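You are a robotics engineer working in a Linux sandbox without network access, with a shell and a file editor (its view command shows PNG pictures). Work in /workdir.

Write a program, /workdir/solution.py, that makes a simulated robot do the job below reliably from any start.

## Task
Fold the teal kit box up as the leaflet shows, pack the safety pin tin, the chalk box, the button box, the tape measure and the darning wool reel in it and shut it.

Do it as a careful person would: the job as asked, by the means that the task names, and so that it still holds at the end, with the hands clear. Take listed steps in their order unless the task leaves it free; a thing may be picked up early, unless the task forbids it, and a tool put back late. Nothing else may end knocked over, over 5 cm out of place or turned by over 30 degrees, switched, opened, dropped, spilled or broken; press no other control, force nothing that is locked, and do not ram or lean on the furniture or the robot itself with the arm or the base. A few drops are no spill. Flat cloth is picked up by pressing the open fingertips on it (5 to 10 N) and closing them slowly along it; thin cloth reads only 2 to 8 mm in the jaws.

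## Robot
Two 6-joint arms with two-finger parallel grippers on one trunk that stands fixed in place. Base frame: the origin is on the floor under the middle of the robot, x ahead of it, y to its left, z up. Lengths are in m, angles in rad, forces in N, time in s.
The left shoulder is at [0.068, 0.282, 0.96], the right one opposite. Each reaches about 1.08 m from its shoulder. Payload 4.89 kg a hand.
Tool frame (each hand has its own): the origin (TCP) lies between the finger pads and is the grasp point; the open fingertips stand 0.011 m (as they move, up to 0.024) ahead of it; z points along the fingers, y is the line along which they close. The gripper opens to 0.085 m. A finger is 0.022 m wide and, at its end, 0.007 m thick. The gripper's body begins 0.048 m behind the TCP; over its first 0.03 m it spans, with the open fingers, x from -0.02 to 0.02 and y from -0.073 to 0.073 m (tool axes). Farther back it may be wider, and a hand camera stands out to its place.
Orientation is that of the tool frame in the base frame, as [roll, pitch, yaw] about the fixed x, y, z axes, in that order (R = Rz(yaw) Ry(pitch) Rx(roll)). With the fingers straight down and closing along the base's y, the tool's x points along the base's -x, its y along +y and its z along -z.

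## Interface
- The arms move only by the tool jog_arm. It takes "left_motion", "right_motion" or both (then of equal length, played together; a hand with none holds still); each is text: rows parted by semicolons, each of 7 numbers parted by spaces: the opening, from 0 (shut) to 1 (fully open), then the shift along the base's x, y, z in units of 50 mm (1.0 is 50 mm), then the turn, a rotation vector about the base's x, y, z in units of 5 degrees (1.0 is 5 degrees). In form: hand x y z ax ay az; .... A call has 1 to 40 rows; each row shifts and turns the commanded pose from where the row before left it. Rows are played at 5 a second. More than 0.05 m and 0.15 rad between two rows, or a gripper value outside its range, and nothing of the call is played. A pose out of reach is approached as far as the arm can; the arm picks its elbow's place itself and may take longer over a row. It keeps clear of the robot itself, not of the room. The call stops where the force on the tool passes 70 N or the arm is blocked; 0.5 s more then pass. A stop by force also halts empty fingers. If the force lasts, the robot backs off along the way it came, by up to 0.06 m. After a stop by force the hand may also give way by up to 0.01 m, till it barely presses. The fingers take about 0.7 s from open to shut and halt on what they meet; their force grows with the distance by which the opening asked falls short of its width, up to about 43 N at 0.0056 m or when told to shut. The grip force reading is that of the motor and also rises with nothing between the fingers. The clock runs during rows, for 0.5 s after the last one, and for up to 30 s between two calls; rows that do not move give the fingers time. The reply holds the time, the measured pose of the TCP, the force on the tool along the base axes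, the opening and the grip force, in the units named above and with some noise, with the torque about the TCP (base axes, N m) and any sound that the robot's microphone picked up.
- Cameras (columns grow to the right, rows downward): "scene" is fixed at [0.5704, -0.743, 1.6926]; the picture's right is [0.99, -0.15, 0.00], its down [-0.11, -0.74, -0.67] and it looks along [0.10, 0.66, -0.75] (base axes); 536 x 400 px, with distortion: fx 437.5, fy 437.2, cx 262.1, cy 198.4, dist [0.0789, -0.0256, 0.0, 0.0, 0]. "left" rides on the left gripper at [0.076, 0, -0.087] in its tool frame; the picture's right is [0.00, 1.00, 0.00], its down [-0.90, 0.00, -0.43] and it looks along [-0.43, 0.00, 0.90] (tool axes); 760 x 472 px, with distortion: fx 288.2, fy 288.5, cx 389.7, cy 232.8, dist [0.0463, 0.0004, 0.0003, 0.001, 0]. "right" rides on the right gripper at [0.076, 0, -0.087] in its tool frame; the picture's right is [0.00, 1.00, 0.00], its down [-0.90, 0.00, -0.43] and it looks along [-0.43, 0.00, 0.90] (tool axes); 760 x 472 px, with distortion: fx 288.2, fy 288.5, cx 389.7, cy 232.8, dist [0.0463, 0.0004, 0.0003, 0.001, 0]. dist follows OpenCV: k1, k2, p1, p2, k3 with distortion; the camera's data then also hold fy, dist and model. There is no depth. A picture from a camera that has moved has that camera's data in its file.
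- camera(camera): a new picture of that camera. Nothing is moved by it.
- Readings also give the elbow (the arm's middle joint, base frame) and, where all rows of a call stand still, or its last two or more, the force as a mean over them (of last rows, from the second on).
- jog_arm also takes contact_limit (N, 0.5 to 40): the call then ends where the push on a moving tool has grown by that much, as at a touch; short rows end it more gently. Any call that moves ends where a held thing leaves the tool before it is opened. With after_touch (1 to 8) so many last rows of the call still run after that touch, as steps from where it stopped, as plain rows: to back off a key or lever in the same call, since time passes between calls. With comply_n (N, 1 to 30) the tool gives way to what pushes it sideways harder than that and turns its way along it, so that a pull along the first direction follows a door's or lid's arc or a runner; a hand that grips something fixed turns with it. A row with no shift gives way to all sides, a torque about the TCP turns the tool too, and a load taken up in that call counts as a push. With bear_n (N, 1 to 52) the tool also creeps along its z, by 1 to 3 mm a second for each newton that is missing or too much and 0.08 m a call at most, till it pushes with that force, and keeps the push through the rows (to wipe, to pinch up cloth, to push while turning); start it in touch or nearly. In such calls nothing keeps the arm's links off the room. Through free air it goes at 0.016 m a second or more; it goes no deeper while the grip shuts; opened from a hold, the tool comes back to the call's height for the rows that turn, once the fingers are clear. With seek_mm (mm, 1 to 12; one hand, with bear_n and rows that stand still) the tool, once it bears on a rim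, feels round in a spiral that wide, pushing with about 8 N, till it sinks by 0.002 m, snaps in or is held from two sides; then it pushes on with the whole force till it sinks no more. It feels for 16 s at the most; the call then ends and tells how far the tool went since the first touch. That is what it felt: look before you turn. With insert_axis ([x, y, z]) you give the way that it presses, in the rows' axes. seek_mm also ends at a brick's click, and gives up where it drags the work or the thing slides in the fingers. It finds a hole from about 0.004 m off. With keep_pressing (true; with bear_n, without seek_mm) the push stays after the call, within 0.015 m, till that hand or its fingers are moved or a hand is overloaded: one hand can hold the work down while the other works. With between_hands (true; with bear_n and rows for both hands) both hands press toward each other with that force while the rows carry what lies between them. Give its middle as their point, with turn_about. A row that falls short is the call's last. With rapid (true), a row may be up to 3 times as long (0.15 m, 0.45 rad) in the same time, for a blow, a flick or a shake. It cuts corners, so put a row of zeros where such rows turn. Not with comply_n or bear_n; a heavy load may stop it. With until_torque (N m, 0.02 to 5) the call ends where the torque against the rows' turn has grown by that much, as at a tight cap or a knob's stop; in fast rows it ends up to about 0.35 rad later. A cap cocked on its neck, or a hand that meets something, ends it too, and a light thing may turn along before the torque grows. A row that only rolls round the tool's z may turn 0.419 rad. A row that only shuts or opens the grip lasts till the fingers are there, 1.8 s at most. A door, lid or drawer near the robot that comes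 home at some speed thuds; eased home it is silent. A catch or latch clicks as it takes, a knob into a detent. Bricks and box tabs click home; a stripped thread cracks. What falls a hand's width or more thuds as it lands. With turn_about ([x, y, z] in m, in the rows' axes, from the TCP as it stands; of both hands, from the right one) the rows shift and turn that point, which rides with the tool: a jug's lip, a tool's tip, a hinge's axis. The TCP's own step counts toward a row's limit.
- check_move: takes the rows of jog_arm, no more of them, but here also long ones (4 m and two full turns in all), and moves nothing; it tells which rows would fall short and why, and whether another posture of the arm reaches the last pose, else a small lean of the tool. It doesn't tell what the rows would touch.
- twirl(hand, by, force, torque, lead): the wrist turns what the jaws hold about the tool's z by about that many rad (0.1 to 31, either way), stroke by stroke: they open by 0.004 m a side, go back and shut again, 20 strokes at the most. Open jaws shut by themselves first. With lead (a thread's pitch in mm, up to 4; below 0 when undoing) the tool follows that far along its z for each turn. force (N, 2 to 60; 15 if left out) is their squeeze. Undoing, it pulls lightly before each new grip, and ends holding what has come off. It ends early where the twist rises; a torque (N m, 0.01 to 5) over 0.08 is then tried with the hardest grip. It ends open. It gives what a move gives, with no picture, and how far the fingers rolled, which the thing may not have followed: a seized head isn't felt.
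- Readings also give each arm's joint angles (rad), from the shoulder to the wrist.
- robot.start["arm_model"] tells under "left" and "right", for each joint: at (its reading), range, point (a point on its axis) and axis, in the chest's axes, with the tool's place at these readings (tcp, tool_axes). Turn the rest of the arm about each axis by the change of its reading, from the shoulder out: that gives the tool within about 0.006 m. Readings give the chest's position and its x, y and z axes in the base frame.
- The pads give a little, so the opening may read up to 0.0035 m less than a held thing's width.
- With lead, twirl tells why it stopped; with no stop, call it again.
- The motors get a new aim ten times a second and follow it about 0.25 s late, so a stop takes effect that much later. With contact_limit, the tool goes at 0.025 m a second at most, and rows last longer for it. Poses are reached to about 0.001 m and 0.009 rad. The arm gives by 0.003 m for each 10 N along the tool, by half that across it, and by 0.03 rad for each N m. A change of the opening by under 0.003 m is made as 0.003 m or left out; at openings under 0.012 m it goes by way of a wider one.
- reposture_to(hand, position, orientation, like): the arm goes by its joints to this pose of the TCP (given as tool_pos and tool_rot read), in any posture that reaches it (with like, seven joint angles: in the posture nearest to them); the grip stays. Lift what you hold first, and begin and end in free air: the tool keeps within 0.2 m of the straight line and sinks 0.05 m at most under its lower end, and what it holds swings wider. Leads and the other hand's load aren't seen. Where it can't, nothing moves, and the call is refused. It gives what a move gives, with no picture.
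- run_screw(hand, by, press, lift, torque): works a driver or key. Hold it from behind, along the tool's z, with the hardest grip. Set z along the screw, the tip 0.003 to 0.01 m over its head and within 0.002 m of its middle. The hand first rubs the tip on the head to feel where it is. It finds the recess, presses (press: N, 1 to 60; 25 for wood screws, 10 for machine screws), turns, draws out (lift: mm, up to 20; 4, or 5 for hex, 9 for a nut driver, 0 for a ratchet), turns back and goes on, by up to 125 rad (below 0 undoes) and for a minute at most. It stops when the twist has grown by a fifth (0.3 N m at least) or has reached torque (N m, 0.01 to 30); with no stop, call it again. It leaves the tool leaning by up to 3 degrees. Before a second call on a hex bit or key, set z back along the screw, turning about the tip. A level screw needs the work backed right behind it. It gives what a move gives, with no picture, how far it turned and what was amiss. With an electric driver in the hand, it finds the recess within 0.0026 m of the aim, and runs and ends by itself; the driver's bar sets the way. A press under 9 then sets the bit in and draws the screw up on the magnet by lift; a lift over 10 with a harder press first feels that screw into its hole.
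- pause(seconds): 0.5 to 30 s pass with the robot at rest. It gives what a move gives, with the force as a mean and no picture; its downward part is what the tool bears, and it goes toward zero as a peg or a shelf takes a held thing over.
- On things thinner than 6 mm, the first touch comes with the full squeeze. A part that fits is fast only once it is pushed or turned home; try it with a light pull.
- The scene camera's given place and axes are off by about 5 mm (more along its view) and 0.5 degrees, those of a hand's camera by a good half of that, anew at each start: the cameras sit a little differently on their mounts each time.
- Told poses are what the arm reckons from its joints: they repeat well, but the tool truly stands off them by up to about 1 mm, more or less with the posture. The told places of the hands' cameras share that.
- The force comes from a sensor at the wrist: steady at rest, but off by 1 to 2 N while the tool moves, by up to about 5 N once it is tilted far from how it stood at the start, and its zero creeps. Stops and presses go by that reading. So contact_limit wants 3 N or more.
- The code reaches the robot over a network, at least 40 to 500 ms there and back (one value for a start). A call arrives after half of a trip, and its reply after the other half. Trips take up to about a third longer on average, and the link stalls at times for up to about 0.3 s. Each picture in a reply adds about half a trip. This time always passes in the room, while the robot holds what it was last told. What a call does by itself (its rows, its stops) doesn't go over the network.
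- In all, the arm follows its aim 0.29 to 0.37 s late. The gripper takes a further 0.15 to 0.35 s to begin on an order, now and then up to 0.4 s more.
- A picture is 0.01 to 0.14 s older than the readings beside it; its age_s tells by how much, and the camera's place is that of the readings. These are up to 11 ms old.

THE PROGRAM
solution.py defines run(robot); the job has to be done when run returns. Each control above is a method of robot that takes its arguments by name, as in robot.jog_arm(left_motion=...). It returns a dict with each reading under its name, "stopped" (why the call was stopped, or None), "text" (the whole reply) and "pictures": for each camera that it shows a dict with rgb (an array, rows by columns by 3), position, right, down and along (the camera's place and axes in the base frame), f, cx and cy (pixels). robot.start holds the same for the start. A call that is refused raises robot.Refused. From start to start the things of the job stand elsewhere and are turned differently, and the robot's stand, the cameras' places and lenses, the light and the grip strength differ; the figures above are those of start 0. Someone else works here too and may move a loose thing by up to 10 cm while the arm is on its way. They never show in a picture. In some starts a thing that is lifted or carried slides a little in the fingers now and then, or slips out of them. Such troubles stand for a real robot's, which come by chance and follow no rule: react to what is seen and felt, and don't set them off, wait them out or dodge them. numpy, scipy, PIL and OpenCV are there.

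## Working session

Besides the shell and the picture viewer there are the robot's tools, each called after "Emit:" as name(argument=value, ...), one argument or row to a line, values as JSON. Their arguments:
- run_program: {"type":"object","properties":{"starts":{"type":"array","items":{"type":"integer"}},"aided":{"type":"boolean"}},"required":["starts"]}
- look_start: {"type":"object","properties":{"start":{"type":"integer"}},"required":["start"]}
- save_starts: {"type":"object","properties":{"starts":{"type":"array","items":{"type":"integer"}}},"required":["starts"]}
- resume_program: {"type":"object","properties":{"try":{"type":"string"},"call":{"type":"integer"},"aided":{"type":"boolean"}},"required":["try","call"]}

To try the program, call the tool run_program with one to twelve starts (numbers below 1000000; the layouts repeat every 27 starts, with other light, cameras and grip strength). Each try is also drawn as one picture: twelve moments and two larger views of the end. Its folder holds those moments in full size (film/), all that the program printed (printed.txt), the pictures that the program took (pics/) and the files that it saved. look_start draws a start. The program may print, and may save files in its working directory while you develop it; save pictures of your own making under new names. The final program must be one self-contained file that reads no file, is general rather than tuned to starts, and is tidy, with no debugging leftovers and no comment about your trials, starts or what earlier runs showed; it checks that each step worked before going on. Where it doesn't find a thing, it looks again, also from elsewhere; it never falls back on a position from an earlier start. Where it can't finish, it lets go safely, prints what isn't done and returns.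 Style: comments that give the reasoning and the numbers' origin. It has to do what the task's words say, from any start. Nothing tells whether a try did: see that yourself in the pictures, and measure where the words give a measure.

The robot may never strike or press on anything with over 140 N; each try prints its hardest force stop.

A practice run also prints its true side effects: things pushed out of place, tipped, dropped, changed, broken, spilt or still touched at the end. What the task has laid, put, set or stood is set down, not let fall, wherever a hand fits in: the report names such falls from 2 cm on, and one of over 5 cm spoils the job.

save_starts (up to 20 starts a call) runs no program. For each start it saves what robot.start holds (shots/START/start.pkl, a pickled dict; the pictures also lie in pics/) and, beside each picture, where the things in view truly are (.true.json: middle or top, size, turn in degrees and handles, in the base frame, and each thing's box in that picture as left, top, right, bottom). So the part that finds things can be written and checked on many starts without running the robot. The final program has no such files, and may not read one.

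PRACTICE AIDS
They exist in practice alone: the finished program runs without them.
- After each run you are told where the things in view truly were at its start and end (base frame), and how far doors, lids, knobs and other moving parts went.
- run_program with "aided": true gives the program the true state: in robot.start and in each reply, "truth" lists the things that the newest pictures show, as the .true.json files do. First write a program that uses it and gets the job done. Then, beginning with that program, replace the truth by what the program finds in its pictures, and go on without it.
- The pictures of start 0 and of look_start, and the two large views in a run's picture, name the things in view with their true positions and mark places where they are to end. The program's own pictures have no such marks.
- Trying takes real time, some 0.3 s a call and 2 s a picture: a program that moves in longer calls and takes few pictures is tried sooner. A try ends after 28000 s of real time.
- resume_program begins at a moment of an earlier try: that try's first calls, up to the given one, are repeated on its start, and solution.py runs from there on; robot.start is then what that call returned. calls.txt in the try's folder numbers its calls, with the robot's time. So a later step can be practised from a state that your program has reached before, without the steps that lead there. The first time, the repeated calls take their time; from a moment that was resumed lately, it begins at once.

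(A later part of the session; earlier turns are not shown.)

```bash
cd /workdir && cat solution.py | sed -n 900,1300p
```

```text
class Folding(Station):
    """The folds, each laid out from the blank's creases and the fingers' shape."""

    def pad(self, point, axes, toward, gap, step=0.04):
        """The lower rim of the gripping face of the finger on the `toward` side at a point."""
        across = axes[:, 1] * np.sign(axes[:, 1] @ toward)
        return self.at(point - across * gap / 2 + PAD_HALF * abs(axes[2, 0]) * W, axes, gap, step)

    def touch(self, point, push, axes, step):
        """Shut fingers with the side of their pads at a point; `push` points into the card."""
        return self.at(point - PAD_HALF * np.sign(axes[:, 0] @ push) * axes[:, 0], axes, 0.0, step)

    def hold(self, u, v, axes, force):
        """Waypoints that press shut fingers on the blank with up to that force, which comes
        from the arm's give. Friction then holds it against about the same sideways push."""
        press = self.over(u, v, CARD - force / STIFFNESS, axes, step=0.007)
        return [self.over(u, v, 0.09, axes), self.over(u, v, 0.012, axes), press]

    def lift_edge(self, hand, hinge, out, length, axes, push, angle):
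        """No finger gets under a flat panel. A pad pressed against its cut edge with `push`
        newtons takes it along by friction, as long as it follows the edge's arc."""
        arms, edge = self.arms, hinge + length * out
        arms.move(hand, self.pad(edge + 0.007 * out + 0.012 * W, axes, out, FULL_GAP))
        # The pad's rounded rim rides up over the edge unless it stands on the board.
        zero = arms.force(hand)
        for sunk in (0.001, 0.002, 0.003, 0.004):
            arms.move(hand, self.pad(edge + 0.007 * out - sunk * W, axes, out, FULL_GAP, 0.007))
            if (arms.force(hand) - zero)[2] > 1.5:
                break
        depth = 0.004
        for _ in range(3):
            arms.move(hand, self.pad(edge - depth * out - sunk * W, axes, out, FULL_GAP, 0.004))
            felt = (arms.force(hand) - zero) @ (self.box.axes @ out)
            if felt > 0.8 * push:
                break
            depth += min((push - felt) / 3000, 0.004)       # arm and finger give 1 mm for 3 N
        ways = []
        for degrees in np.arange(5, angle + 1, 5):
            along, inward = swing(out, degrees)
            ways.append(self.pad(hinge + (length - depth) * along + CARD / 2 * (W - inward) - 0.001 * W,
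                                 axes, out, FULL_GAP, 0.006))
        arms.move(hand, *ways)

    def bend(self, hand, hinge, out, length, axes, first, last):
        """Gets behind a panel that stands ajar and pushes it from angle `first` to `last`.
        The jaws narrow on the way, which keeps the idle finger off the other hand."""
        arms, under = self.arms, 0.011
        lean = (axes[:, 2] @ out) / axes[2, 2]

        def way(degrees, step=0.007):
            along, inward = swing(out, degrees)
            face = hinge + CARD / 2 * (W - inward)
            if degrees < 90:    # the panel's edge rests on the pad's face, `under` above its rim
                point = face + (length - 0.003) * along - under * (W + lean * out)
                point[2] = max(point[2], 0.001)
            else:               # the pad's rim rests on the panel's face
                point = face + (length - under) * along
            return self.pad(point, axes, out, np.interp(degrees, (60, 120), (FULL_GAP, 0.04)), step)

        start = self.aside(way(first), 0.012 * out, step=0.015)
        arms.move(hand, arms.aim[hand].moved((start.tip - arms.aim[hand].tip) * (1, 1, 0), step=0.012), start,
                  *[way(d) for d in np.linspace(first, last, int((last - first) / 8) + 1)])
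        arms.shift(hand, way(last).tip - arms.measured(hand).tip, step=0.004)      # makes up for the arm's give
        arms.wait(SET_TIME)
        back = [way(d, 0.016) for d in np.linspace(last, 90, 5)[1:]]
        arms.move(hand, *back, self.aside(back[-1], 0.02 * out + 0.01 * W, step=0.015),
                  self.aside(back[-1], 0.02 * out + 0.05 * W))

    def set_ajar(self, hand, name, hinge, length, axes, push, holding):
        """Goes to a panel's edge while the other hand plays `holding`. Lifted by that edge to
        50 degrees, a flat panel stays some 20 degrees ajar: enough to get behind it."""
        out = PANELS[name].out
        above = self.pad(hinge + (length + 0.007) * out + 0.07 * W, axes, out, FULL_GAP)
        self.arms.go(**{hand: [above.moved(0.02 * W), above], OTHER[hand]: holding})
        if self.box.angles[name] < 15:
            self.lift_edge(hand, hinge, out, length, axes, push, 50)

    def raise_panel(self, hand, name, hinge, length, axes, push, last, holding):
        self.set_ajar(hand, name, hinge, length, axes, push, holding)
        self.bend(hand, hinge, PANELS[name].out, length, axes, np.clip(self.box.angles[name] - 6, 17, 70), last)

    def draw_near(self):
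        """Draws the blank 45 mm nearer, since its far side may lie at the end of the arms'
        reach. The fingers hook behind the far edges of the inner wall and of the wing."""
        goal, axes = self.box.world(-0.045 * U), stance(15)

        def draw():
            distance, down, pull = -self.box.local(goal)[0], {}, {}
            for hand, (u, v) in {LEFT: (0.083, 0.172), RIGHT: (LID_HALF + TUCK, -0.225)}.items():
                start, end = u + PAD_HALF + 0.007, u + PAD_HALF - distance
                down[hand] = [self.over(start, v, 0.03, axes), self.over(start, v, -0.001, axes, 0.01)]
                pull[hand] = [self.over(start, v, 0.0005, axes), self.over(end, v, 0.0005, axes, 0.008),
                              self.over(end, v, 0.0005, axes), self.over(end + 0.01, v, 0.04, axes)]
            self.arms.go(**down)
            self.arms.go(**pull)
            self.box = Box(self.box.world(-distance * U), self.box.yaw)

        def drawn():
            self.look()
            return self.box.local(goal)[0] > -0.015

        self.insist(draw, drawn, "the blank does not slide")

    def fold_side(self, su):
        """Each hand works on its own half and leans outward, so that the wrists stay apart.
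        The side has to rest near upright, or its ears would stick up into the front wall's roll."""
        hand, sv = (LEFT, 1) if su > 0 else (RIGHT, -1)
        name, ears = SIDES[su] + " side", [ear_name(su, end) for end in (1, -1)]

        def fold():
            self.raise_panel(hand, name, vec(su * HALF, sv * 0.04, 0), SIDE,
                             turn("x", -10 * sv) @ stance(-4 * su, 0, -90 * sv), 14, 154,
                             self.hold(0, -0.05 * sv, stance(0, 30 * sv), 42))

        def stands():
            # Its ears meet the flat end walls on the way, and are left bent outward a little.
            self.box = self.box.folded({name: 85, **dict.fromkeys(ears, -15)})
            self.look({name: range(0, 100, 3), **dict.fromkeys(ears, range(-45, 15, 4))})
            return self.box.angles[name] > 81

        self.insist(fold, stands, "the %s does not stay up" % name)

    def fold_ears(self, sv):
        """Folds in the two ears at the front (sv = 1) or at the back (sv = -1)."""
        hand = LEFT if sv > 0 else RIGHT
        axes, names = stance(0, -25 * sv, -90 * sv), {su: ear_name(su, sv) for su in (sv, -sv)}

        def still_out():
            return [su for su, name in names.items() if self.box.angles[name] < 70]

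        def fold():
            self.arms.go(**{OTHER[hand]: self.hold(0, -0.04 * sv, stance(0, 25 * sv), 20),
                            hand: [self.at((0, 0.13 * sv, 0.11), axes)]})
            for su in still_out():
                self.fold_ear(hand, su, sv, axes)

        def folded():
            self.box = self.box.folded(dict.fromkeys(names.values(), 85))
            self.look({**dict.fromkeys(WALLS, range(54, 96, 4)), **dict.fromkeys(names.values(), range(-40, 115, 4))})
            return not still_out()

        self.insist(fold, folded, "an ear does not stay in")

    def fold_ear(self, hand, su, sv, axes):
        """Shut fingers push the ear round, low down, where that does not tip its side. Then
        the jaws open, slide over the corner and pinch the ear toward the side, while the outer
        finger keeps the side up. A gap of 28 mm, some 36 mm from the crease, is 146 degrees."""
        out, on = su * U, sv * V
        corner = vec(su * HALF, sv * EAR_HINGE, 0.012)

        def way(outside, beyond, gap, up=0.0, step=0.012):
            """The outer pad's face so far outside the side, and so far beyond its end."""
            return self.at(corner + (outside - gap / 2) * out + beyond * on + up * W, axes, gap, step)

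        wide, tight, loose = 0.054, 0.028, 0.036
        self.arms.move(hand, way(0.042, 0.036, 0, 0.065, 0.04), way(0.042, 0.036, 0, 0, 0.02),
                       way(0.008, 0.036, 0), way(-0.006, 0.027, 0), way(-0.012, 0.017, 0),
                       way(0.012, 0.017, wide, step=0.03))
        self.arms.move(hand, way(0.010, -0.002, wide, 0.003, 0.008), way(0.004, -0.012, 0.044, 0.006, 0.006),
                       way(0.003, -0.026, 0.040, 0.006, 0.006), way(0.003, -0.026, tight, 0.006, 0.003))
        self.arms.wait(SET_TIME)
        self.arms.move(hand, way(0.006, -0.026, loose, 0.006), way(0.004, -0.026, loose, 0.006),
                       way(0.004, -0.026, loose, 0.075, 0.015))

    def curl_inner_wall(self):
        """Lifts the inner wall about the ridge, so that it stays ajar."""
        axes, hinge, length = stance(0, -4), vec(0, HALF + WALL + RIDGE / 2, 0), INNER + RIDGE / 2
        above = self.pad(hinge + (length + 0.007) * V + 0.04 * W, axes, V, FULL_GAP)
        self.arms.move(LEFT, above.moved(0.06 * W), above)
        self.lift_edge(LEFT, hinge, V, length, axes, 12, 70)
        self.arms.move(LEFT, self.aside(self.arms.aim[LEFT], 0.04 * V, step=0.012),
                       self.aside(self.arms.aim[LEFT], 0.045 * V + 0.03 * W, gap=0))

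    def roll_way(self, wall, ridge, inner, lean=25, reach=0.036, gap=None, clear=0.0, step=0.008):
        """The leading finger on the inner wall, `reach` from its crease, with the three creases
        at these angles. With no gap given, the other fingertip backs the upright front wall.
        The card bends round the outside of its creases, which makes the ridge act as 8 mm."""
        crease = vec(PINCH, HALF, CARD / 2) + (WALL - 0.001) * swing(V, wall)[0] + 0.008 * swing(V, wall + ridge)[0]
        along, inward = swing(V, wall + ridge + inner)
        axes = stance(0, -lean)
        back, up = -axes[:, 1], -axes[:, 2]
        corners = FINGER_END[:, :1] * back + FINGER_END[:, 1:] * up
        rim = crease + reach * along - CARD / 2 * inward - corners[np.argmax(corners @ inward)]
        # While the inner wall leans back over the finger, it is its edge that is touched.
        overhang = (INNER - 0.001 - reach) * max(0, np.sin(np.radians(90 - lean - wall - ridge - inner)))
        rim += (overhang + clear) * V
        if gap is None:
            gap = (HALF + CARD / 2 - rim[1]) / np.cos(np.radians(lean))
        return self.at(rim - back * gap / 2, axes, gap, step)

    def pinch_way(self, gap, height=0.008, step=0.003):
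        """Upright jaws astride the front wall, the outer pad flat against it."""
        return self.at((PINCH, HALF + CARD / 2 - gap / 2 - 0.001, height), stance(), gap, step)

    def roll_over(self):
        """Pushing the inner wall from behind raises the front wall against the ears and rolls
        the inner wall over them. Its tabs then scrape along the floor, which only a pinch
        right at its foot overcomes; the blank is let go for that, to centre in the jaws."""
        arms, way, rest = self.arms, self.roll_way, stance(0, 20)
        arms.move(RIGHT, *self.hold(0, -0.03, rest, 30))
        if self.box.angles["front wall"] < 20:
            self.curl_inner_wall()
        start = way(0, 6, 20, gap=0, clear=0.008, step=0.015)
        arms.move(LEFT, self.aside(start, vec(0, 0.005, 0.06)), start, way(0, 15, 30, gap=0), way(20, 20, 35, gap=0),
                  way(35, 18, 35, gap=0.013), way(50, 18, 35, gap=0.025), way(70, 18, 40, reach=0.03, gap=0.03),
                  way(88, 18, 55, reach=0.025), way(90, 25, 70, reach=0.024))
        arms.move(LEFT, way(90, 35, 90, reach=0.024), way(90, 50, 100, 20, 0.026), way(90, 50, 100, 10, 0.04),
                  self.pinch_way(0.036, step=0.008))
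        arms.go([self.pinch_way(0.022), self.pinch_way(0.0075, step=0.002)], [self.over(0, -0.03, 0.1, rest, 0.03)])

    def press_tabs_home(self):
        """The right hand presses on the ridge beside the left one, with 40 to 60 N, till both
        tabs click. Wall, ear and inner wall are 9 mm together: a tighter pinch brings the tabs
        over their slots, a looser one lets them slide down, so both are tried."""
        arms, axes = self.arms, stance(40, 20)

        def poke(height, step=0.04):
            return self.touch(vec(-0.06, HALF - RIDGE - 0.001, height), -W, axes, step)

        arms.move(RIGHT, self.over(-0.05, 0.03, 0.1, axes), poke(0.075), poke(0.062, 0.006))
        for gap, height in ((0.0075, 0.03), (0.003, 0.026), (0.009, 0.023)):
            arms.move(LEFT, self.pinch_way(gap))
            arms.move(RIGHT, poke(height, 0.003))
            arms.wait(1.5)
            arms.move(RIGHT, poke(0.062, 0.008))
            if arms.clicks >= 2:
                break
        arms.move(RIGHT, poke(0.075, 0.01), self.over(-0.05, 0, 0.1, axes))
        # Wide open, the jaws also come free of a wall that springs back. The fingertips
        # draw back by 13 mm as they open, so the hand itself hardly moves.
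        arms.move(LEFT, self.at((PINCH, HALF, 0.021), stance(), FULL_GAP, 0.01))

    def level_ridge(self):
        """The tabs click while the ridge is still 10 degrees aslant, and friction can keep it
        so. Some 30 N straight over the inner wall seat it; aiming 20 mm too deep gives 35 to 48."""
        def way(above, step=0.04):
            return self.over(0, HALF - RIDGE - 0.001, WALL + CARD + above, stance(), step)

        self.arms.move(LEFT, way(0.04), way(0.008), way(-0.02, 0.005))
        self.arms.wait(1)
        self.arms.move(LEFT, way(0.008, 0.008), way(0.07))

    def fold_front(self):
        """The tabs can't be seen in their slots; their two clicks tell that they have locked."""
        def fold():
            self.roll_over()
            self.press_tabs_home()

        def locked():
            clicked = self.arms.clicks >= 2
            roll = dict.fromkeys(("front wall", "ridge", "inner wall"), 90 if clicked else 50)
            if clicked:     # the ears in the roll now hold the sides square
                roll.update(dict.fromkeys((*WALLS, ear_name(1, 1), ear_name(-1, 1)), 90))
            self.box = self.box.folded(roll)
            self.look({"front wall": range(0, 96, 5)})
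            return clicked and self.box.angles["front wall"] > 82

        self.arms.clicks = 0
        self.insist(fold, locked, "the front wall does not lock")
        self.level_ridge()

    def lid_way(self, wall, lid, reach, gap=0.0, step=0.012):
        """The leading finger on the lid's outside, `reach` from its crease, with the back wall
        and the lid at these angles. The hand leans back by up to 60 degrees: just so far that
        wide open jaws have their other fingertip behind the upright back wall."""
        along, inward = swing(-V, wall + lid)
        crease = vec(0, -HALF, CARD / 2) + WALL * swing(-V, wall)[0]
        point = crease + reach * along - CARD / 2 * inward
        axes = stance(0, np.degrees(np.arccos(max((point[1] + HALF + CARD / 2) / FULL_GAP, 0.5))))
        corners = FINGER_END[:, :1] * axes[:, 1] - FINGER_END[:, 1:] * axes[:, 2]
        rim = point - corners[np.argmax(corners @ inward)]
        return self.at(rim - axes[:, 1] * gap / 2, axes, gap, step)

    def lift_lid(self):
        """Lifts the near wing ajar, gets a finger under it and pinches it at 55 degrees. By it
        the lid is swung up by 60 degrees about the foot of the back wall, and let go at 30."""
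        arms, foot, crease = self.arms, vec(0, -HALF, CARD / 2), vec(-LID_HALF, -0.24, CARD / 2)
        along, inward = swing(-U, 55)
        axes = turn("y", -35) @ stance(0, 30, 90)

        def way(degrees, gap, shift=(0, 0, 0), step=0.025):
            """The outer pad flat on the wing, 25 mm from its crease, with the lid at this angle."""
            spin = turn("x", -degrees)
            tip = crease + 0.025 * along + max(gap - CARD, 0) / 2 * inward + shift
            return self.at(foot + spin @ (tip - foot), spin @ axes, gap, step)

        self.set_ajar(RIGHT, "near wing", *tuck_grip("near wing"), 16, self.hold_lid())
        arms.move(RIGHT, self.aside(arms.aim[RIGHT], -0.03 * U, step=0.012), way(0, 0.036, (-0.055, 0, 0.01)))
        arms.move(RIGHT, way(0, 0.036, (-0.04, 0, -0.014), 0.012), way(0, 0.036, (-0.018, 0, -0.014), 0.008),
                  way(0, 0.036, step=0.008), way(0, 0))
        arms.move(LEFT, self.risen(LEFT, 0.09), *self.hold(0, -0.02, stance(0, -20), 15))
        arms.move(RIGHT, *[way(d, 0) for d in (*range(5, 61, 5), *range(55, 29, -5))], way(30, 0.036, step=0.04))
        arms.move(RIGHT, self.aside(way(30, 0.036), vec(-0.05, -0.02, 0.04)),
                  self.aside(way(30, 0), vec(-0.05, -0.1, 0.06)))

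    def raise_back_wall(self):
        """Pushes the back wall upright against its ears. Only the shut lid keeps it there;
        till then it stays 30 to 40 degrees up, which leaves the box open for packing."""
        arms, way = self.arms, self.lid_way

        def fold():
            if self.box.angles["back wall"] < 15:
                self.lift_lid()
            else:
                arms.move(LEFT, *self.hold(0, -0.02, stance(0, -20), 15))
            # Going under the flap, the hand leans less: that keeps it over the things on the board.
            under = self.at((0, -0.33, 0.02), stance(0, 45), step=0.012)
            behind = self.aside(under, -0.035 * V)
            arms.move(RIGHT, behind.moved(0.12 * W), behind, under,
                      *[way(d, 5, reach, step=0.025) for d, reach in ((15, 0.19), (30, 0.19), (45, 0.17), (55, 0.15),
                                                                     (65, 0.148), (78, 0.08))], way(91, 10, 0.04))
            arms.wait(SET_TIME)
            arms.move(RIGHT, *[way(d, 0, reach, step=0.025) for d, reach in ((75, 0.1), (60, 0.15), (30, 0.19))],
                      self.at((0, -0.37, 0.11), stance(0, 60)), self.at((0, -0.35, 0.22), stance(0, 20)))

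        def raised():
            self.box = self.box.folded({"back wall": 38, "lid": 4, "near wing": 28})
            self.look_at_lid({"near wing": range(0, 60, 4)})
            return self.box.angles["back wall"] > 28

        self.insist(fold, raised, "the back wall does not stay up")

    def look_at_lid(self, tucks=(), behind=0.29):
        """From places that are clear of the lid however far it is open."""
        self.look({"back wall": range(0, 100, 3), "lid": range(-10, 100, 4), **dict(tucks)}, ["flap"],
                  {LEFT: vec(-0.02, 0.09, 0.2), RIGHT: vec(-0.04, -behind, 0.23)})

    def hold_lid(self):
        """Waypoints that press the lid onto the board. They follow its arc, so that the box
        does not slide: it only tips up on its back wall."""
        axes, reach = stance(0, -25), 0.1
        arc = [self.over(*(reach * swing(-V, d)[0] - HALF * V + 0.008 * W), axes, 0.012) for d in (45, 30, 15, 2)]
        return [arc[0].moved(0.03 * W), *arc, self.hold(0, -HALF - reach, axes, 45)[-1]]

    def fold_tucks(self):
        """The wings and the flap are bent with the lid held down on the board. The flap is bent
        less: it keeps the lid shut by springing against the front wall."""
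        def still_out():
            return [name for name, wanted in TUCKS.items() if self.box.angles[name] < wanted - 10]

        def fold():
            holding = self.hold_lid()
            self.arms.move(LEFT, *holding)
            for name in still_out():
                self.raise_panel(RIGHT, name, *tuck_grip(name), 16, 105 if name == "flap" else 150, holding[-1:])
            self.arms.move(RIGHT, self.at((-0.04, -0.44, 0.18), stance()))
            # Tipped up, the box is nearly in balance: a finger on its floor brings it down again.
            self.arms.move(LEFT, *holding[::-1], self.over(0, -0.045, 0.1, stance()),
                           self.over(0, -0.045, 0.05, stance()), self.over(0, -0.04, CARD, stance(), 0.008))

        def folded():
            self.box = self.box.folded({"back wall": 29, "lid": 1, **TUCKS})
            # The flap should now stand upright 0.28 m behind the middle. Edge-on it shows no
            # rims by which to tell, so it is looked at from farther back.
            self.look_at_lid(dict.fromkeys(TUCKS, range(0, 110, 4)), behind=0.37)
            return not still_out()

        self.insist(fold, folded, "the lid's wings and flap do not stay up")

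    def swing_lid_over(self):
        """The right hand pushes the lid over to 60 degrees, with its rear finger keeping the
        back wall upright. The left one braces the front wall against that push."""
        arms, way = self.arms, self.lid_way
        brace = self.touch(vec(0, HALF + CARD / 2, 0.045), -V, stance(0, -50, -90), 0.008)
        # The jaws open only as the lid rises, or their lower finger would meet the board.
        start = way(np.clip(self.box.angles["back wall"] - 6, 15, 28), 0, 0.15, 0.02, 0.04)
        arms.go([self.aside(brace, vec(0, 0.03, 0.07)), self.aside(brace, 0.01 * V), brace],
                [self.aside(start, vec(0, -0.08, 0.06)), self.aside(start, -0.06 * V), start])
        arms.move(RIGHT, way(35, 5, 0.148, 0.02, 0.025), *[way(d, 5, 0.148, FULL_GAP, 0.025) for d in (45, 55, 65)],
                  way(78, 5, 0.09, FULL_GAP, 0.02),
                  *[way(91, d, reach, FULL_GAP) for d, reach in ((10, 0.07), (28, 0.062), (45, 0.06), (60, 0.062))])
        arms.shift(LEFT, self.box.axes @ (0, 0.03, 0.01), step=0.02)

    def tuck_flap_in(self):
        """The left hand bends the flap in behind the front wall and acts as a shoehorn while
        the right one lowers the lid; then it presses the lid home with 12 N."""
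        arms, axes, flat = self.arms, stance(0, -12, -90), stance(0, 0, -90)

        def horn(v, w, step=0.008):
            return self.touch(vec(0, v, w), -V, axes, step)

        def on_flap(flap, depth, clear=0.0, step=0.008):
            """Against the tip of the flap at this angle, reaching `depth` below it."""
            along, inward = swing(-V, 90 + 61 + flap)
            tip = vec(0, -HALF, CARD / 2 + WALL) + LID * swing(-V, 90 + 61)[0] + TUCK * along - CARD / 2 * inward
            return horn(*(tip + depth * axes[:, 2] + clear * V)[1:], step)

        arms.move(LEFT, on_flap(55, 0.012, 0.02, 0.04), on_flap(55, 0.012), on_flap(70, 0.016), on_flap(85, 0.02),
                  on_flap(100, 0.023))
        # The horn ends 5 mm over the ridge and 6 mm inside the inner wall.
        arms.go([horn(0.069, 0.063, 0.002), horn(0.073, 0.062, 0.002)],
                [self.lid_way(90, 70, 0.066, FULL_GAP, 0.004), self.lid_way(90, 79, 0.07, FULL_GAP, 0.004)])
        arms.move(LEFT, horn(0.09, 0.065), horn(0.09, 0.11, 0.03), self.over(0, 0.073, 0.105, flat),
                  self.over(0, 0.073, WALL + CARD - 12 / STIFFNESS, flat, 0.008))
        arms.wait(SET_TIME)
        arms.go([self.over(0, 0.073, 0.08, flat, 0.008), self.over(0, 0.16, 0.18, flat)],
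                [self.aside(arms.aim[RIGHT], vec(0, -0.02, 0.02), step=0.008),
                 self.aside(arms.aim[RIGHT], vec(0, -0.1, 0.15))])

    def shut(self):
        """The lid has no catch, so it is checked after it has had time to spring back."""
```

```bash
cd /workdir && cat solution.py | sed -n 1300,1670p
```

```text
        """The lid has no catch, so it is checked after it has had time to spring back."""
        def close():
            self.swing_lid_over()
            self.tuck_flap_in()

        def stays_shut():
            self.arms.wait(2)
            self.box = self.box.folded(dict.fromkeys(PANELS.keys() - {"floor", "far tab", "near tab"}, 90))
            views = self.views_from({hand: self.at((-0.03, v, 0.2), stance())
                                     for hand, v in ((LEFT, 0.16), (RIGHT, -0.22))})
            if not self.place_box(views, loose=("back wall", "lid")):
                self.box = self.box.folded({"back wall": 55, "lid": 45, **TUCKS})
                self.look_at_lid()
            wall, lid = self.box.angles["back wall"], self.box.angles["lid"]
            return wall > 84 and wall + lid > 177       # the lid's front edge within 8 mm of the ridge

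        self.look_at_lid()
        self.insist(close, stays_shut, "the lid does not stay shut")


# ---------------------------------------------------------------- packing
# Each hand waits beyond its own end of the box, where it also sees that end of the board.
PARK = {LEFT: vec(-0.02, 0.27, 0.15), RIGHT: vec(-0.02, -0.43, 0.15)}
# Further viewpoints take in the box, the lid, and what lies farther out.
SEARCH = [PARK, {LEFT: vec(0.03, 0.02, 0.2), RIGHT: vec(0.06, -0.53, 0.22)},
          {LEFT: vec(0.06, 0.42, 0.22), RIGHT: vec(0.03, -0.14, 0.26)}]
FREE_FLOOR = vec(0.078, 0.073)    # half the floor that the wings and the flap leave free
SQUEEZE = 0.0025                  # jaws this far under an item's width hold it with 6 to 20 N
RELEASE = 0.005                   # and this far over it let go without shoving its neighbours
FLAT = 10                         # degrees of slope up to which an item counts as lying flat


def heading(way):
    """The hand's yaw (degrees), told by the line along which its jaws close."""
    return np.degrees(np.arctan2(-way.axes[0, 1], way.axes[1, 1]))


def levelling(way, lie, most):
    """The turn that lays a held item flat, as far as the hand then leans by `most` degrees."""
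    axis = np.cross(lie.axes[:, 2] * np.copysign(1, lie.axes[2, 2]), W)
    spin = axis / (np.linalg.norm(axis) + 1e-9) * np.radians(lie.tilt)
    turns = [cv2.Rodrigues(part * spin)[0] for part in np.linspace(1, 0, 11)]
    return next((level for level in turns if -(level @ way.axes)[2, 2] > np.cos(np.radians(most))), turns[-1])


def resting(way, lie, spin, place):
    """The waypoint at which a held item, turned by `spin`, rests on a place; and its lie there."""
    turned = Way(way.tip, spin @ way.axes, way.gap)
    held = lie.carried(way, turned)
    there = turned.moved(place - (*held.middle[:2], held.bottom))
    return there, lie.carried(way, there)


class Packing(Folding):
    """Finds the things and sets them in the box, planning each grip and path round what is known."""

    def __init__(self, robot):
        super().__init__(robot)
        self.lies = {}      # how each item that no hand holds was last seen

    def obstacles(self, but=None):
        return np.vstack([self.box.body(), *(lie.body for item, lie in self.lies.items() if item is not but)])

    def over_floor(self, lie):
        return np.all(abs(self.box.local(lie.middle)[:2]) < HALF)

    def view(self, camera):
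        view = super().view(camera)
        for lie in self.lies.values():
            view.hide(lie.body)
        return view

    def place_box(self, views, scans=None, loose=()):
        """What lies in the box goes along with it."""
        before, inside = self.box, [lie for lie in self.lies.values() if self.over_floor(lie)]
        fits = super().place_box(views, scans, loose)
        for lie in inside:
            self.lies[lie.item] = lie.carried(Way(before.origin, before.axes), Way(self.box.origin, self.box.axes))
        return fits

    def follow_box(self, view):
        """Finds the box anew if a close picture shows it over 4 mm (12 pixels) off its place."""
        if not self.agrees([view], self.box, 12):
            self.place_box([view, self.view(OTHER[view.camera])], loose=["back wall"])

    def under_sky(self, way, points, load=()):
        """The waypoint, raised as far as needed for the hand to come straight down to it."""
        points = points[np.linalg.norm((points - way.tip)[:, :2], axis=1) < 0.16]
        for rise in np.arange(points[:, 2].max(initial=0) + 0.04 - way.tip[2], -0.01, -0.01).clip(0):
            if way.moved(rise * W).room(points, load) < 0.008:
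                return way.moved((rise + 0.01) * W)
        return way

    def travel(self, hand, goal, held=None):
        """Goes to a waypoint, or as near above it as is free, low over what stands between:
        what slips from low down does not go far."""
        start, points, load = self.arms.aim[hand], self.obstacles(), []
        if held:
            body = (held.body - start.tip) @ start.axes
            load = [((body.max(0) + body.min(0)) / 2, np.ptp(body, axis=0) / 2)]
        count = int(max(np.linalg.norm(goal.tip - start.tip) / 0.025, start.angle_to(goal) / 0.14)) + 1
        ways = [self.under_sky(start.toward(goal, part), points, load) for part in np.linspace(0, 1, count + 1)]
        heights = maximum_filter1d([way.tip[2] for way in ways], 3)
        self.arms.move(hand, *[way.moved((height - way.tip[2]) * W) for way, height in zip(ways, heights)],
                       ways[-1], carrying=bool(held))
        self.arms.trim(hand)

    def park(self, hand):
        way = self.at(PARK[hand], stance(), FULL_GAP)
        if np.linalg.norm(self.arms.aim[hand].tip - way.tip) > 0.02:
            self.travel(hand, way)

    def search(self, item):
        """Looks over the board for the items whose place is not known, till this one is seen.
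        One that lies askew fits its flat outline badly, so less is asked from round to round."""
        for spots, limit in zip(SEARCH, (0.1, 0.2, 0.35)):
            for hand in sorted(HANDS, key=lambda hand: -abs(spots[hand][1])):
                self.travel(hand, self.at(spots[hand], stance(), FULL_GAP))
            views = [self.view(hand) for hand in HANDS]
            self.place_box(views, loose=["back wall"])
            for wanted in ITEMS:
                found = [pair[0] for view in views if wanted not in self.lies
                         and (pair := spot_item(wanted, view, self.box.origin[2], self.on_board))]
                if found and min(lie.misfit for lie in found) < limit:
                    self.lies[wanted] = min(found, key=lambda lie: lie.misfit)
            if item in self.lies:
                return
        raise Failed("the %s was not found" % item.name)

    def on_board(self, point):
        """Whether a point is on the board that the blank lay on, or a hand's width off it."""
        return np.all(abs(self.box.local(point)[:2] - (0.045, -0.07)) < (0.2, 0.52))

    def sight(self, hand, item):
        """Looks down at an item from two places, which tells its height and slope as well.
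        Returns whether it was made out."""
        sightings = []
        for aside in (0.035, -0.035, -0.1, 0.1, 0):
            lie = self.lies[item]
            tip = self.box.local(lie.middle) + (0.036, aside, 0.045)
            tip[0] = min(tip[0], 0.13)      # no farther out than the blank lay
            ways = [self.at(tip, stance(forward), FULL_GAP) for forward in (0, 12, 24)]
            self.travel(hand, next((way for way in ways if self.arms.reaches(hand, way.moved(0.04 * W))), ways[-1]))
            found = spot_item(item, self.view(hand), lie.middle[2] - item.half[2],
                              lambda point: np.linalg.norm(point - lie.middle) < 0.13)
            # A right fit misses by under 9 %; lying askew, a thing misses its flat outline by up to 35 %.
            if not found or found[0].misfit > 0.35:
                continue
            if np.linalg.norm(found[0].middle - lie.middle) > 0.025:    # it has been moved
                sightings = []
            sightings.append(found[1])
            self.lies[item] = found[0]
            if len(sightings) > 1:
                level = self.box.origin[2] + CARD * self.over_floor(found[0])
                self.lies[item] = settle_item(found[0], sightings[-2:], level)
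                if self.lies[item].misfit < 0.09:
                    return True
                self.lies[item] = found[0]
        del self.lies[item]
        return False

    def grips(self, lie):
        """The ways to take an item for which there is room, the handiest first. Each is the
        waypoint with the jaws still open, the item's width, and how far off the way in begins."""
        item, points, options = lie.item, self.obstacles(but=lie.item), []
        for across in (*np.c_[RING, np.zeros(len(RING))][::1 if item.round else 6], W, -W):
            width, closing = 2 * (item.body @ across).max(), lie.axes @ across
            if abs(closing[2]) > 0.45 or closing[1] < -0.3:     # too steep, or too far for the wrist
                continue
            along = closing * closing[2] - W
            along /= np.linalg.norm(along)
            for lean in (0, 15, -15, 30, -30):
                axes = np.c_[np.cross(closing, along), closing, along] @ turn("y", lean)
                tip = lie.middle + 0.004 * axes[:, 2]
                tip[2] = max(tip[2], lie.bottom + 0.005 + PAD_HALF * abs(axes[2, 0]) + width / 2 * abs(axes[2, 1]))
                # Upright hands, little turn of the wrist and wide open jaws are liked best.
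                options += [(abs(lean) + 30 * (1 - closing[1]) + 20 * abs(closing[2]) - 1000 * play,
                             Way(tip, axes, width + play), width) for play in (0.02, 0.012, 0.006)]
        for _, way, width in sorted(options, key=lambda option: option[0]):
            for back in np.arange(0, 0.2, 0.01):
                before = way.moved(-back * way.axes[:, 2])
                if before.room(points) < 0.002:
                    break
                if back > 0.025 and self.under_sky(before, points) is before:
                    yield way, width, back
                    break

    def slot_for(self, way, lie):
        """Where the hand that holds an item best sets it down in the box: at its slot, or
        beside it if its neighbours ask for that. Returns the waypoint and the room left there."""
        item, points = lie.item, self.obstacles(but=lie.item)
        points = points[np.all(abs(self.box.local(points)[:, :2]) < 0.19, 1)]
        level, options = levelling(way, lie, 15), []
        for yaw in (0, 90, -90):
            spin = turn("z", self.box.yaw + yaw - heading(way)) @ level
            if not item.round and (abs((spin @ lie.axes)[1, 0]) > 0.7) != item.turned:
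                continue
            for shift in sorted(grid(*[np.arange(-0.012, 0.013, 0.002)] * 2, [0]), key=np.linalg.norm):
                there, laid = resting(way, lie, spin, self.box.world(item.slot + shift + CARD * W))
                spare = (FREE_FLOOR - abs(self.box.local(laid.body)[:, :2])).min()
                # 3 mm of room covers the pictures' error; beyond that, nearness to the slot counts.
                room = min(there.moved(gap=way.gap + SQUEEZE + RELEASE).room(points), laid.room(points), spare, 0.003)
                options.append((room - np.linalg.norm(shift) / 10 - way.angle_to(there) / 1e4, there, room))
                if room == 0.003:
                    break
        return max(options, key=lambda option: option[0], default=(0, None, -1))[1:]

    def spot_for(self, hand, way, lie):
        """Where the hand best sets an item down on the board, to take it anew."""
        points = self.obstacles(but=lie.item)
        spin = turn("z", self.box.yaw - heading(way)) @ levelling(way, lie, 40)
        places = PARK[hand] * V + grid((-0.04, 0, 0.04), (-0.04, 0, 0.04), [0])
        options = [resting(way, lie, spin, self.box.world(place)) for place in places]
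        return max(options, key=lambda pair: pair[1].room(points))[0]

    def choose_grip(self, hand, lie, must_pack):
        """A grip, and whether it will do for setting the item into the box."""
        options = []
        for way, width, back in islice(self.grips(lie), 40):
            if self.arms.reaches(hand, way) and self.arms.reaches(hand, way.moved(-back * way.axes[:, 2])):
                there, room = self.slot_for(way.moved(gap=width - SQUEEZE), lie) if lie.tilt < FLAT else (None, -1)
                options.append((room if there and self.arms.reaches(hand, there) else -1, (way, width, back)))
                if room > 0.002 or len(options) > 8:
                    break
        if not options:
            raise Failed("no hand gets at the " + lie.item.name)
        room, grip = max(options, key=lambda option: option[0])
        return (grip, True) if room > (-0.5 if must_pack else 0.001) else (options[0][1], False)

    def pick(self, hand, lie, way, width, back):
        """Takes an item. Returns how it shows in the hand's picture, or None if it was not there."""
        arms, before = self.arms, way.moved(-back * way.axes[:, 2])
        self.travel(hand, before)
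        arms.move(hand, before)
        if not arms.move(hand, way.moved(step=0.01), contact_limit=4):
            arms.move(hand, way.moved(gap=width - SQUEEZE, step=0.005), *[way.moved(gap=width - SQUEEZE)] * 3)
            view = self.view(hand)
            reach, miss = nearest_patch(view, lie.item, lie.reach(view))
            if arms.holds(hand) and miss < 15:
                return reach
            arms.move(hand, way)
        arms.move(hand, before)
        return None

    def in_hand(self, hand, expected, first):
        """How the held item lies now, by how it has shifted in the hand's picture."""
        if not self.arms.holds(hand):
            raise Slipped("the jaws are empty")
        view = self.view(hand)
        view.hide(expected.body)
        self.follow_box(view)
        reach, miss = nearest_patch(view, expected.item, first)
        if not 2 < miss < 60:       # pixels: less is noise, more is not this item
            return expected
        return fit_item(expected, [(view, expected.reach(view) + reach - first)], rise=0.004, tilt=8)

    def fetch(self, hand, item, must_pack):
        """Moves an item into the box or, if it can't be taken in a way that fits there, to a
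        free spot. Returns whether it was set down in the box."""
        arms, lie = self.arms, self.lies[item]
        (grip, width, back), packing = self.choose_grip(hand, lie, must_pack)
        first = self.pick(hand, lie, grip, width, back)
        if first is None:
            return False
        del self.lies[item]

        def target(held):
            return self.slot_for(arms.aim[hand], held)[0] if packing else self.spot_for(hand, arms.aim[hand], held)

        arms.shift(hand, -back * grip.axes[:, 2], step=0.015, carrying=True)
        held = lie.carried(grip, arms.aim[hand])
        self.travel(hand, target(held).moved(0.06 * W), held)
        held, way = self.in_hand(hand, lie.carried(grip, arms.aim[hand]), first), arms.aim[hand]
        there = target(held) or way.moved(-0.06 * W)
        self.travel(hand, there.moved(0.035 * W), held)
        # Aimed a little too deep, it goes down till the floor bears the item.
        arms.move(hand, there.moved(-0.003 * W, step=0.008), carrying=True, contact_limit=4)
        if not arms.holds(hand):
            raise Slipped("the jaws are empty")
        self.lies[item] = held.carried(way, arms.aim[hand])
        arms.shift(hand, (0, 0, 0), step=0.003, gap=width + RELEASE)
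        arms.shift(hand, 0.03 * W, step=0.01)
        return packing

    def let_go(self):
        """Sets down what is being carried on whatever is under it, and backs out."""
        for hand in HANDS:
            if self.arms.holds(hand) and self.arms.width(hand) > 0.015:
                self.arms.shift(hand, -0.25 * W, step=0.01, contact_limit=4)    # no thing is carried higher
        self.arms.back_out()

    def is_in(self, lie):
        """Whether an item is clear of the lid, its wings and its flap."""
        body = self.box.local(lie.body)
        return np.all(abs(body[:, :2]) < FREE_FLOOR + 0.001) and body[:, 2].max() < WALL - 0.004

    def is_neat(self, lie):
        """Whether it lies on the floor at its slot, and so leaves room for the others."""
        off = self.box.local(vec(*lie.middle[:2], lie.bottom)) - lie.item.slot
        skew = abs(lie.axes[:, 0] @ self.box.axes[:, int(not lie.item.turned)])
        return np.linalg.norm(off[:2]) < 0.007 and off[2] < 0.011 and (lie.item.round or skew < 0.12)

    def pack_item(self, item):
        """What has fallen into the box is taken up again too, and set down properly."""
        laid = 0
        for attempt in range(9):
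            if item not in self.lies:
                self.search(item)
            hand = LEFT if self.box.local(self.lies[item].middle)[1] > -0.15 else RIGHT
            self.park(OTHER[hand])
            if not self.sight(hand, item):
                continue
            lie = self.lies[item]
            if laid and self.is_in(lie) and (laid > 1 or self.is_neat(lie)):
                return
            try:
                laid += self.fetch(hand, item, must_pack=attempt > 2)
            except Slipped:
                laid = 0
                self.arms.wait(1)
            except Blocked:
                laid = 0
                self.let_go()
        raise Failed("the %s could not be packed" % item.name)

    def all_in(self):
        """The items that a look into the box from above shows to be in it."""
        self.park(RIGHT)
        self.travel(LEFT, self.at((0.04, 0, 0.09), stance(), FULL_GAP))
        view = self.view(LEFT)
        self.follow_box(view)
        return [item for item, lie in self.lies.items()
                if self.is_in(lie) and nearest_patch(view, item, lie.reach(view))[1] < 10]

    def pack(self):
        """Packs the things in the task's order, and again any that the last look misses."""
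        packed = []
        for _ in range(3):
            for item in ITEMS:
                if item not in packed:
                    self.pack_item(item)
            packed = self.all_in()
            if len(packed) == len(ITEMS):
                return
        raise Failed("not all things are seen in the box")


# ---------------------------------------------------------------- the job
def run(robot):
    job = Packing(robot)
    steps = [("find the blank", job.survey),
             ("draw it within reach", job.draw_near),
             ("fold up the far side", lambda: job.fold_side(1)),
             ("fold up the near side", lambda: job.fold_side(-1)),
             ("fold in the back ears", lambda: job.fold_ears(-1)),
             ("fold in the front ears", lambda: job.fold_ears(1)),
             ("roll the front wall over and lock it", job.fold_front),
             ("raise the back wall", job.raise_back_wall),
             ("fold in the lid's wings and flap", job.fold_tucks),
             ("pack the five things", job.pack),
             ("shut the box", job.shut)]
    for number, (_, step) in enumerate(steps):
        try:
            step()
        except (Failed, robot.Refused) as trouble:
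            print("Stopped: %s. Not done: %s." % (trouble, "; ".join(name for name, _ in steps[number:])))
            with suppress(Failed, robot.Refused):
                job.let_go()
            return
    print("The box is folded, packed and shut.")
```

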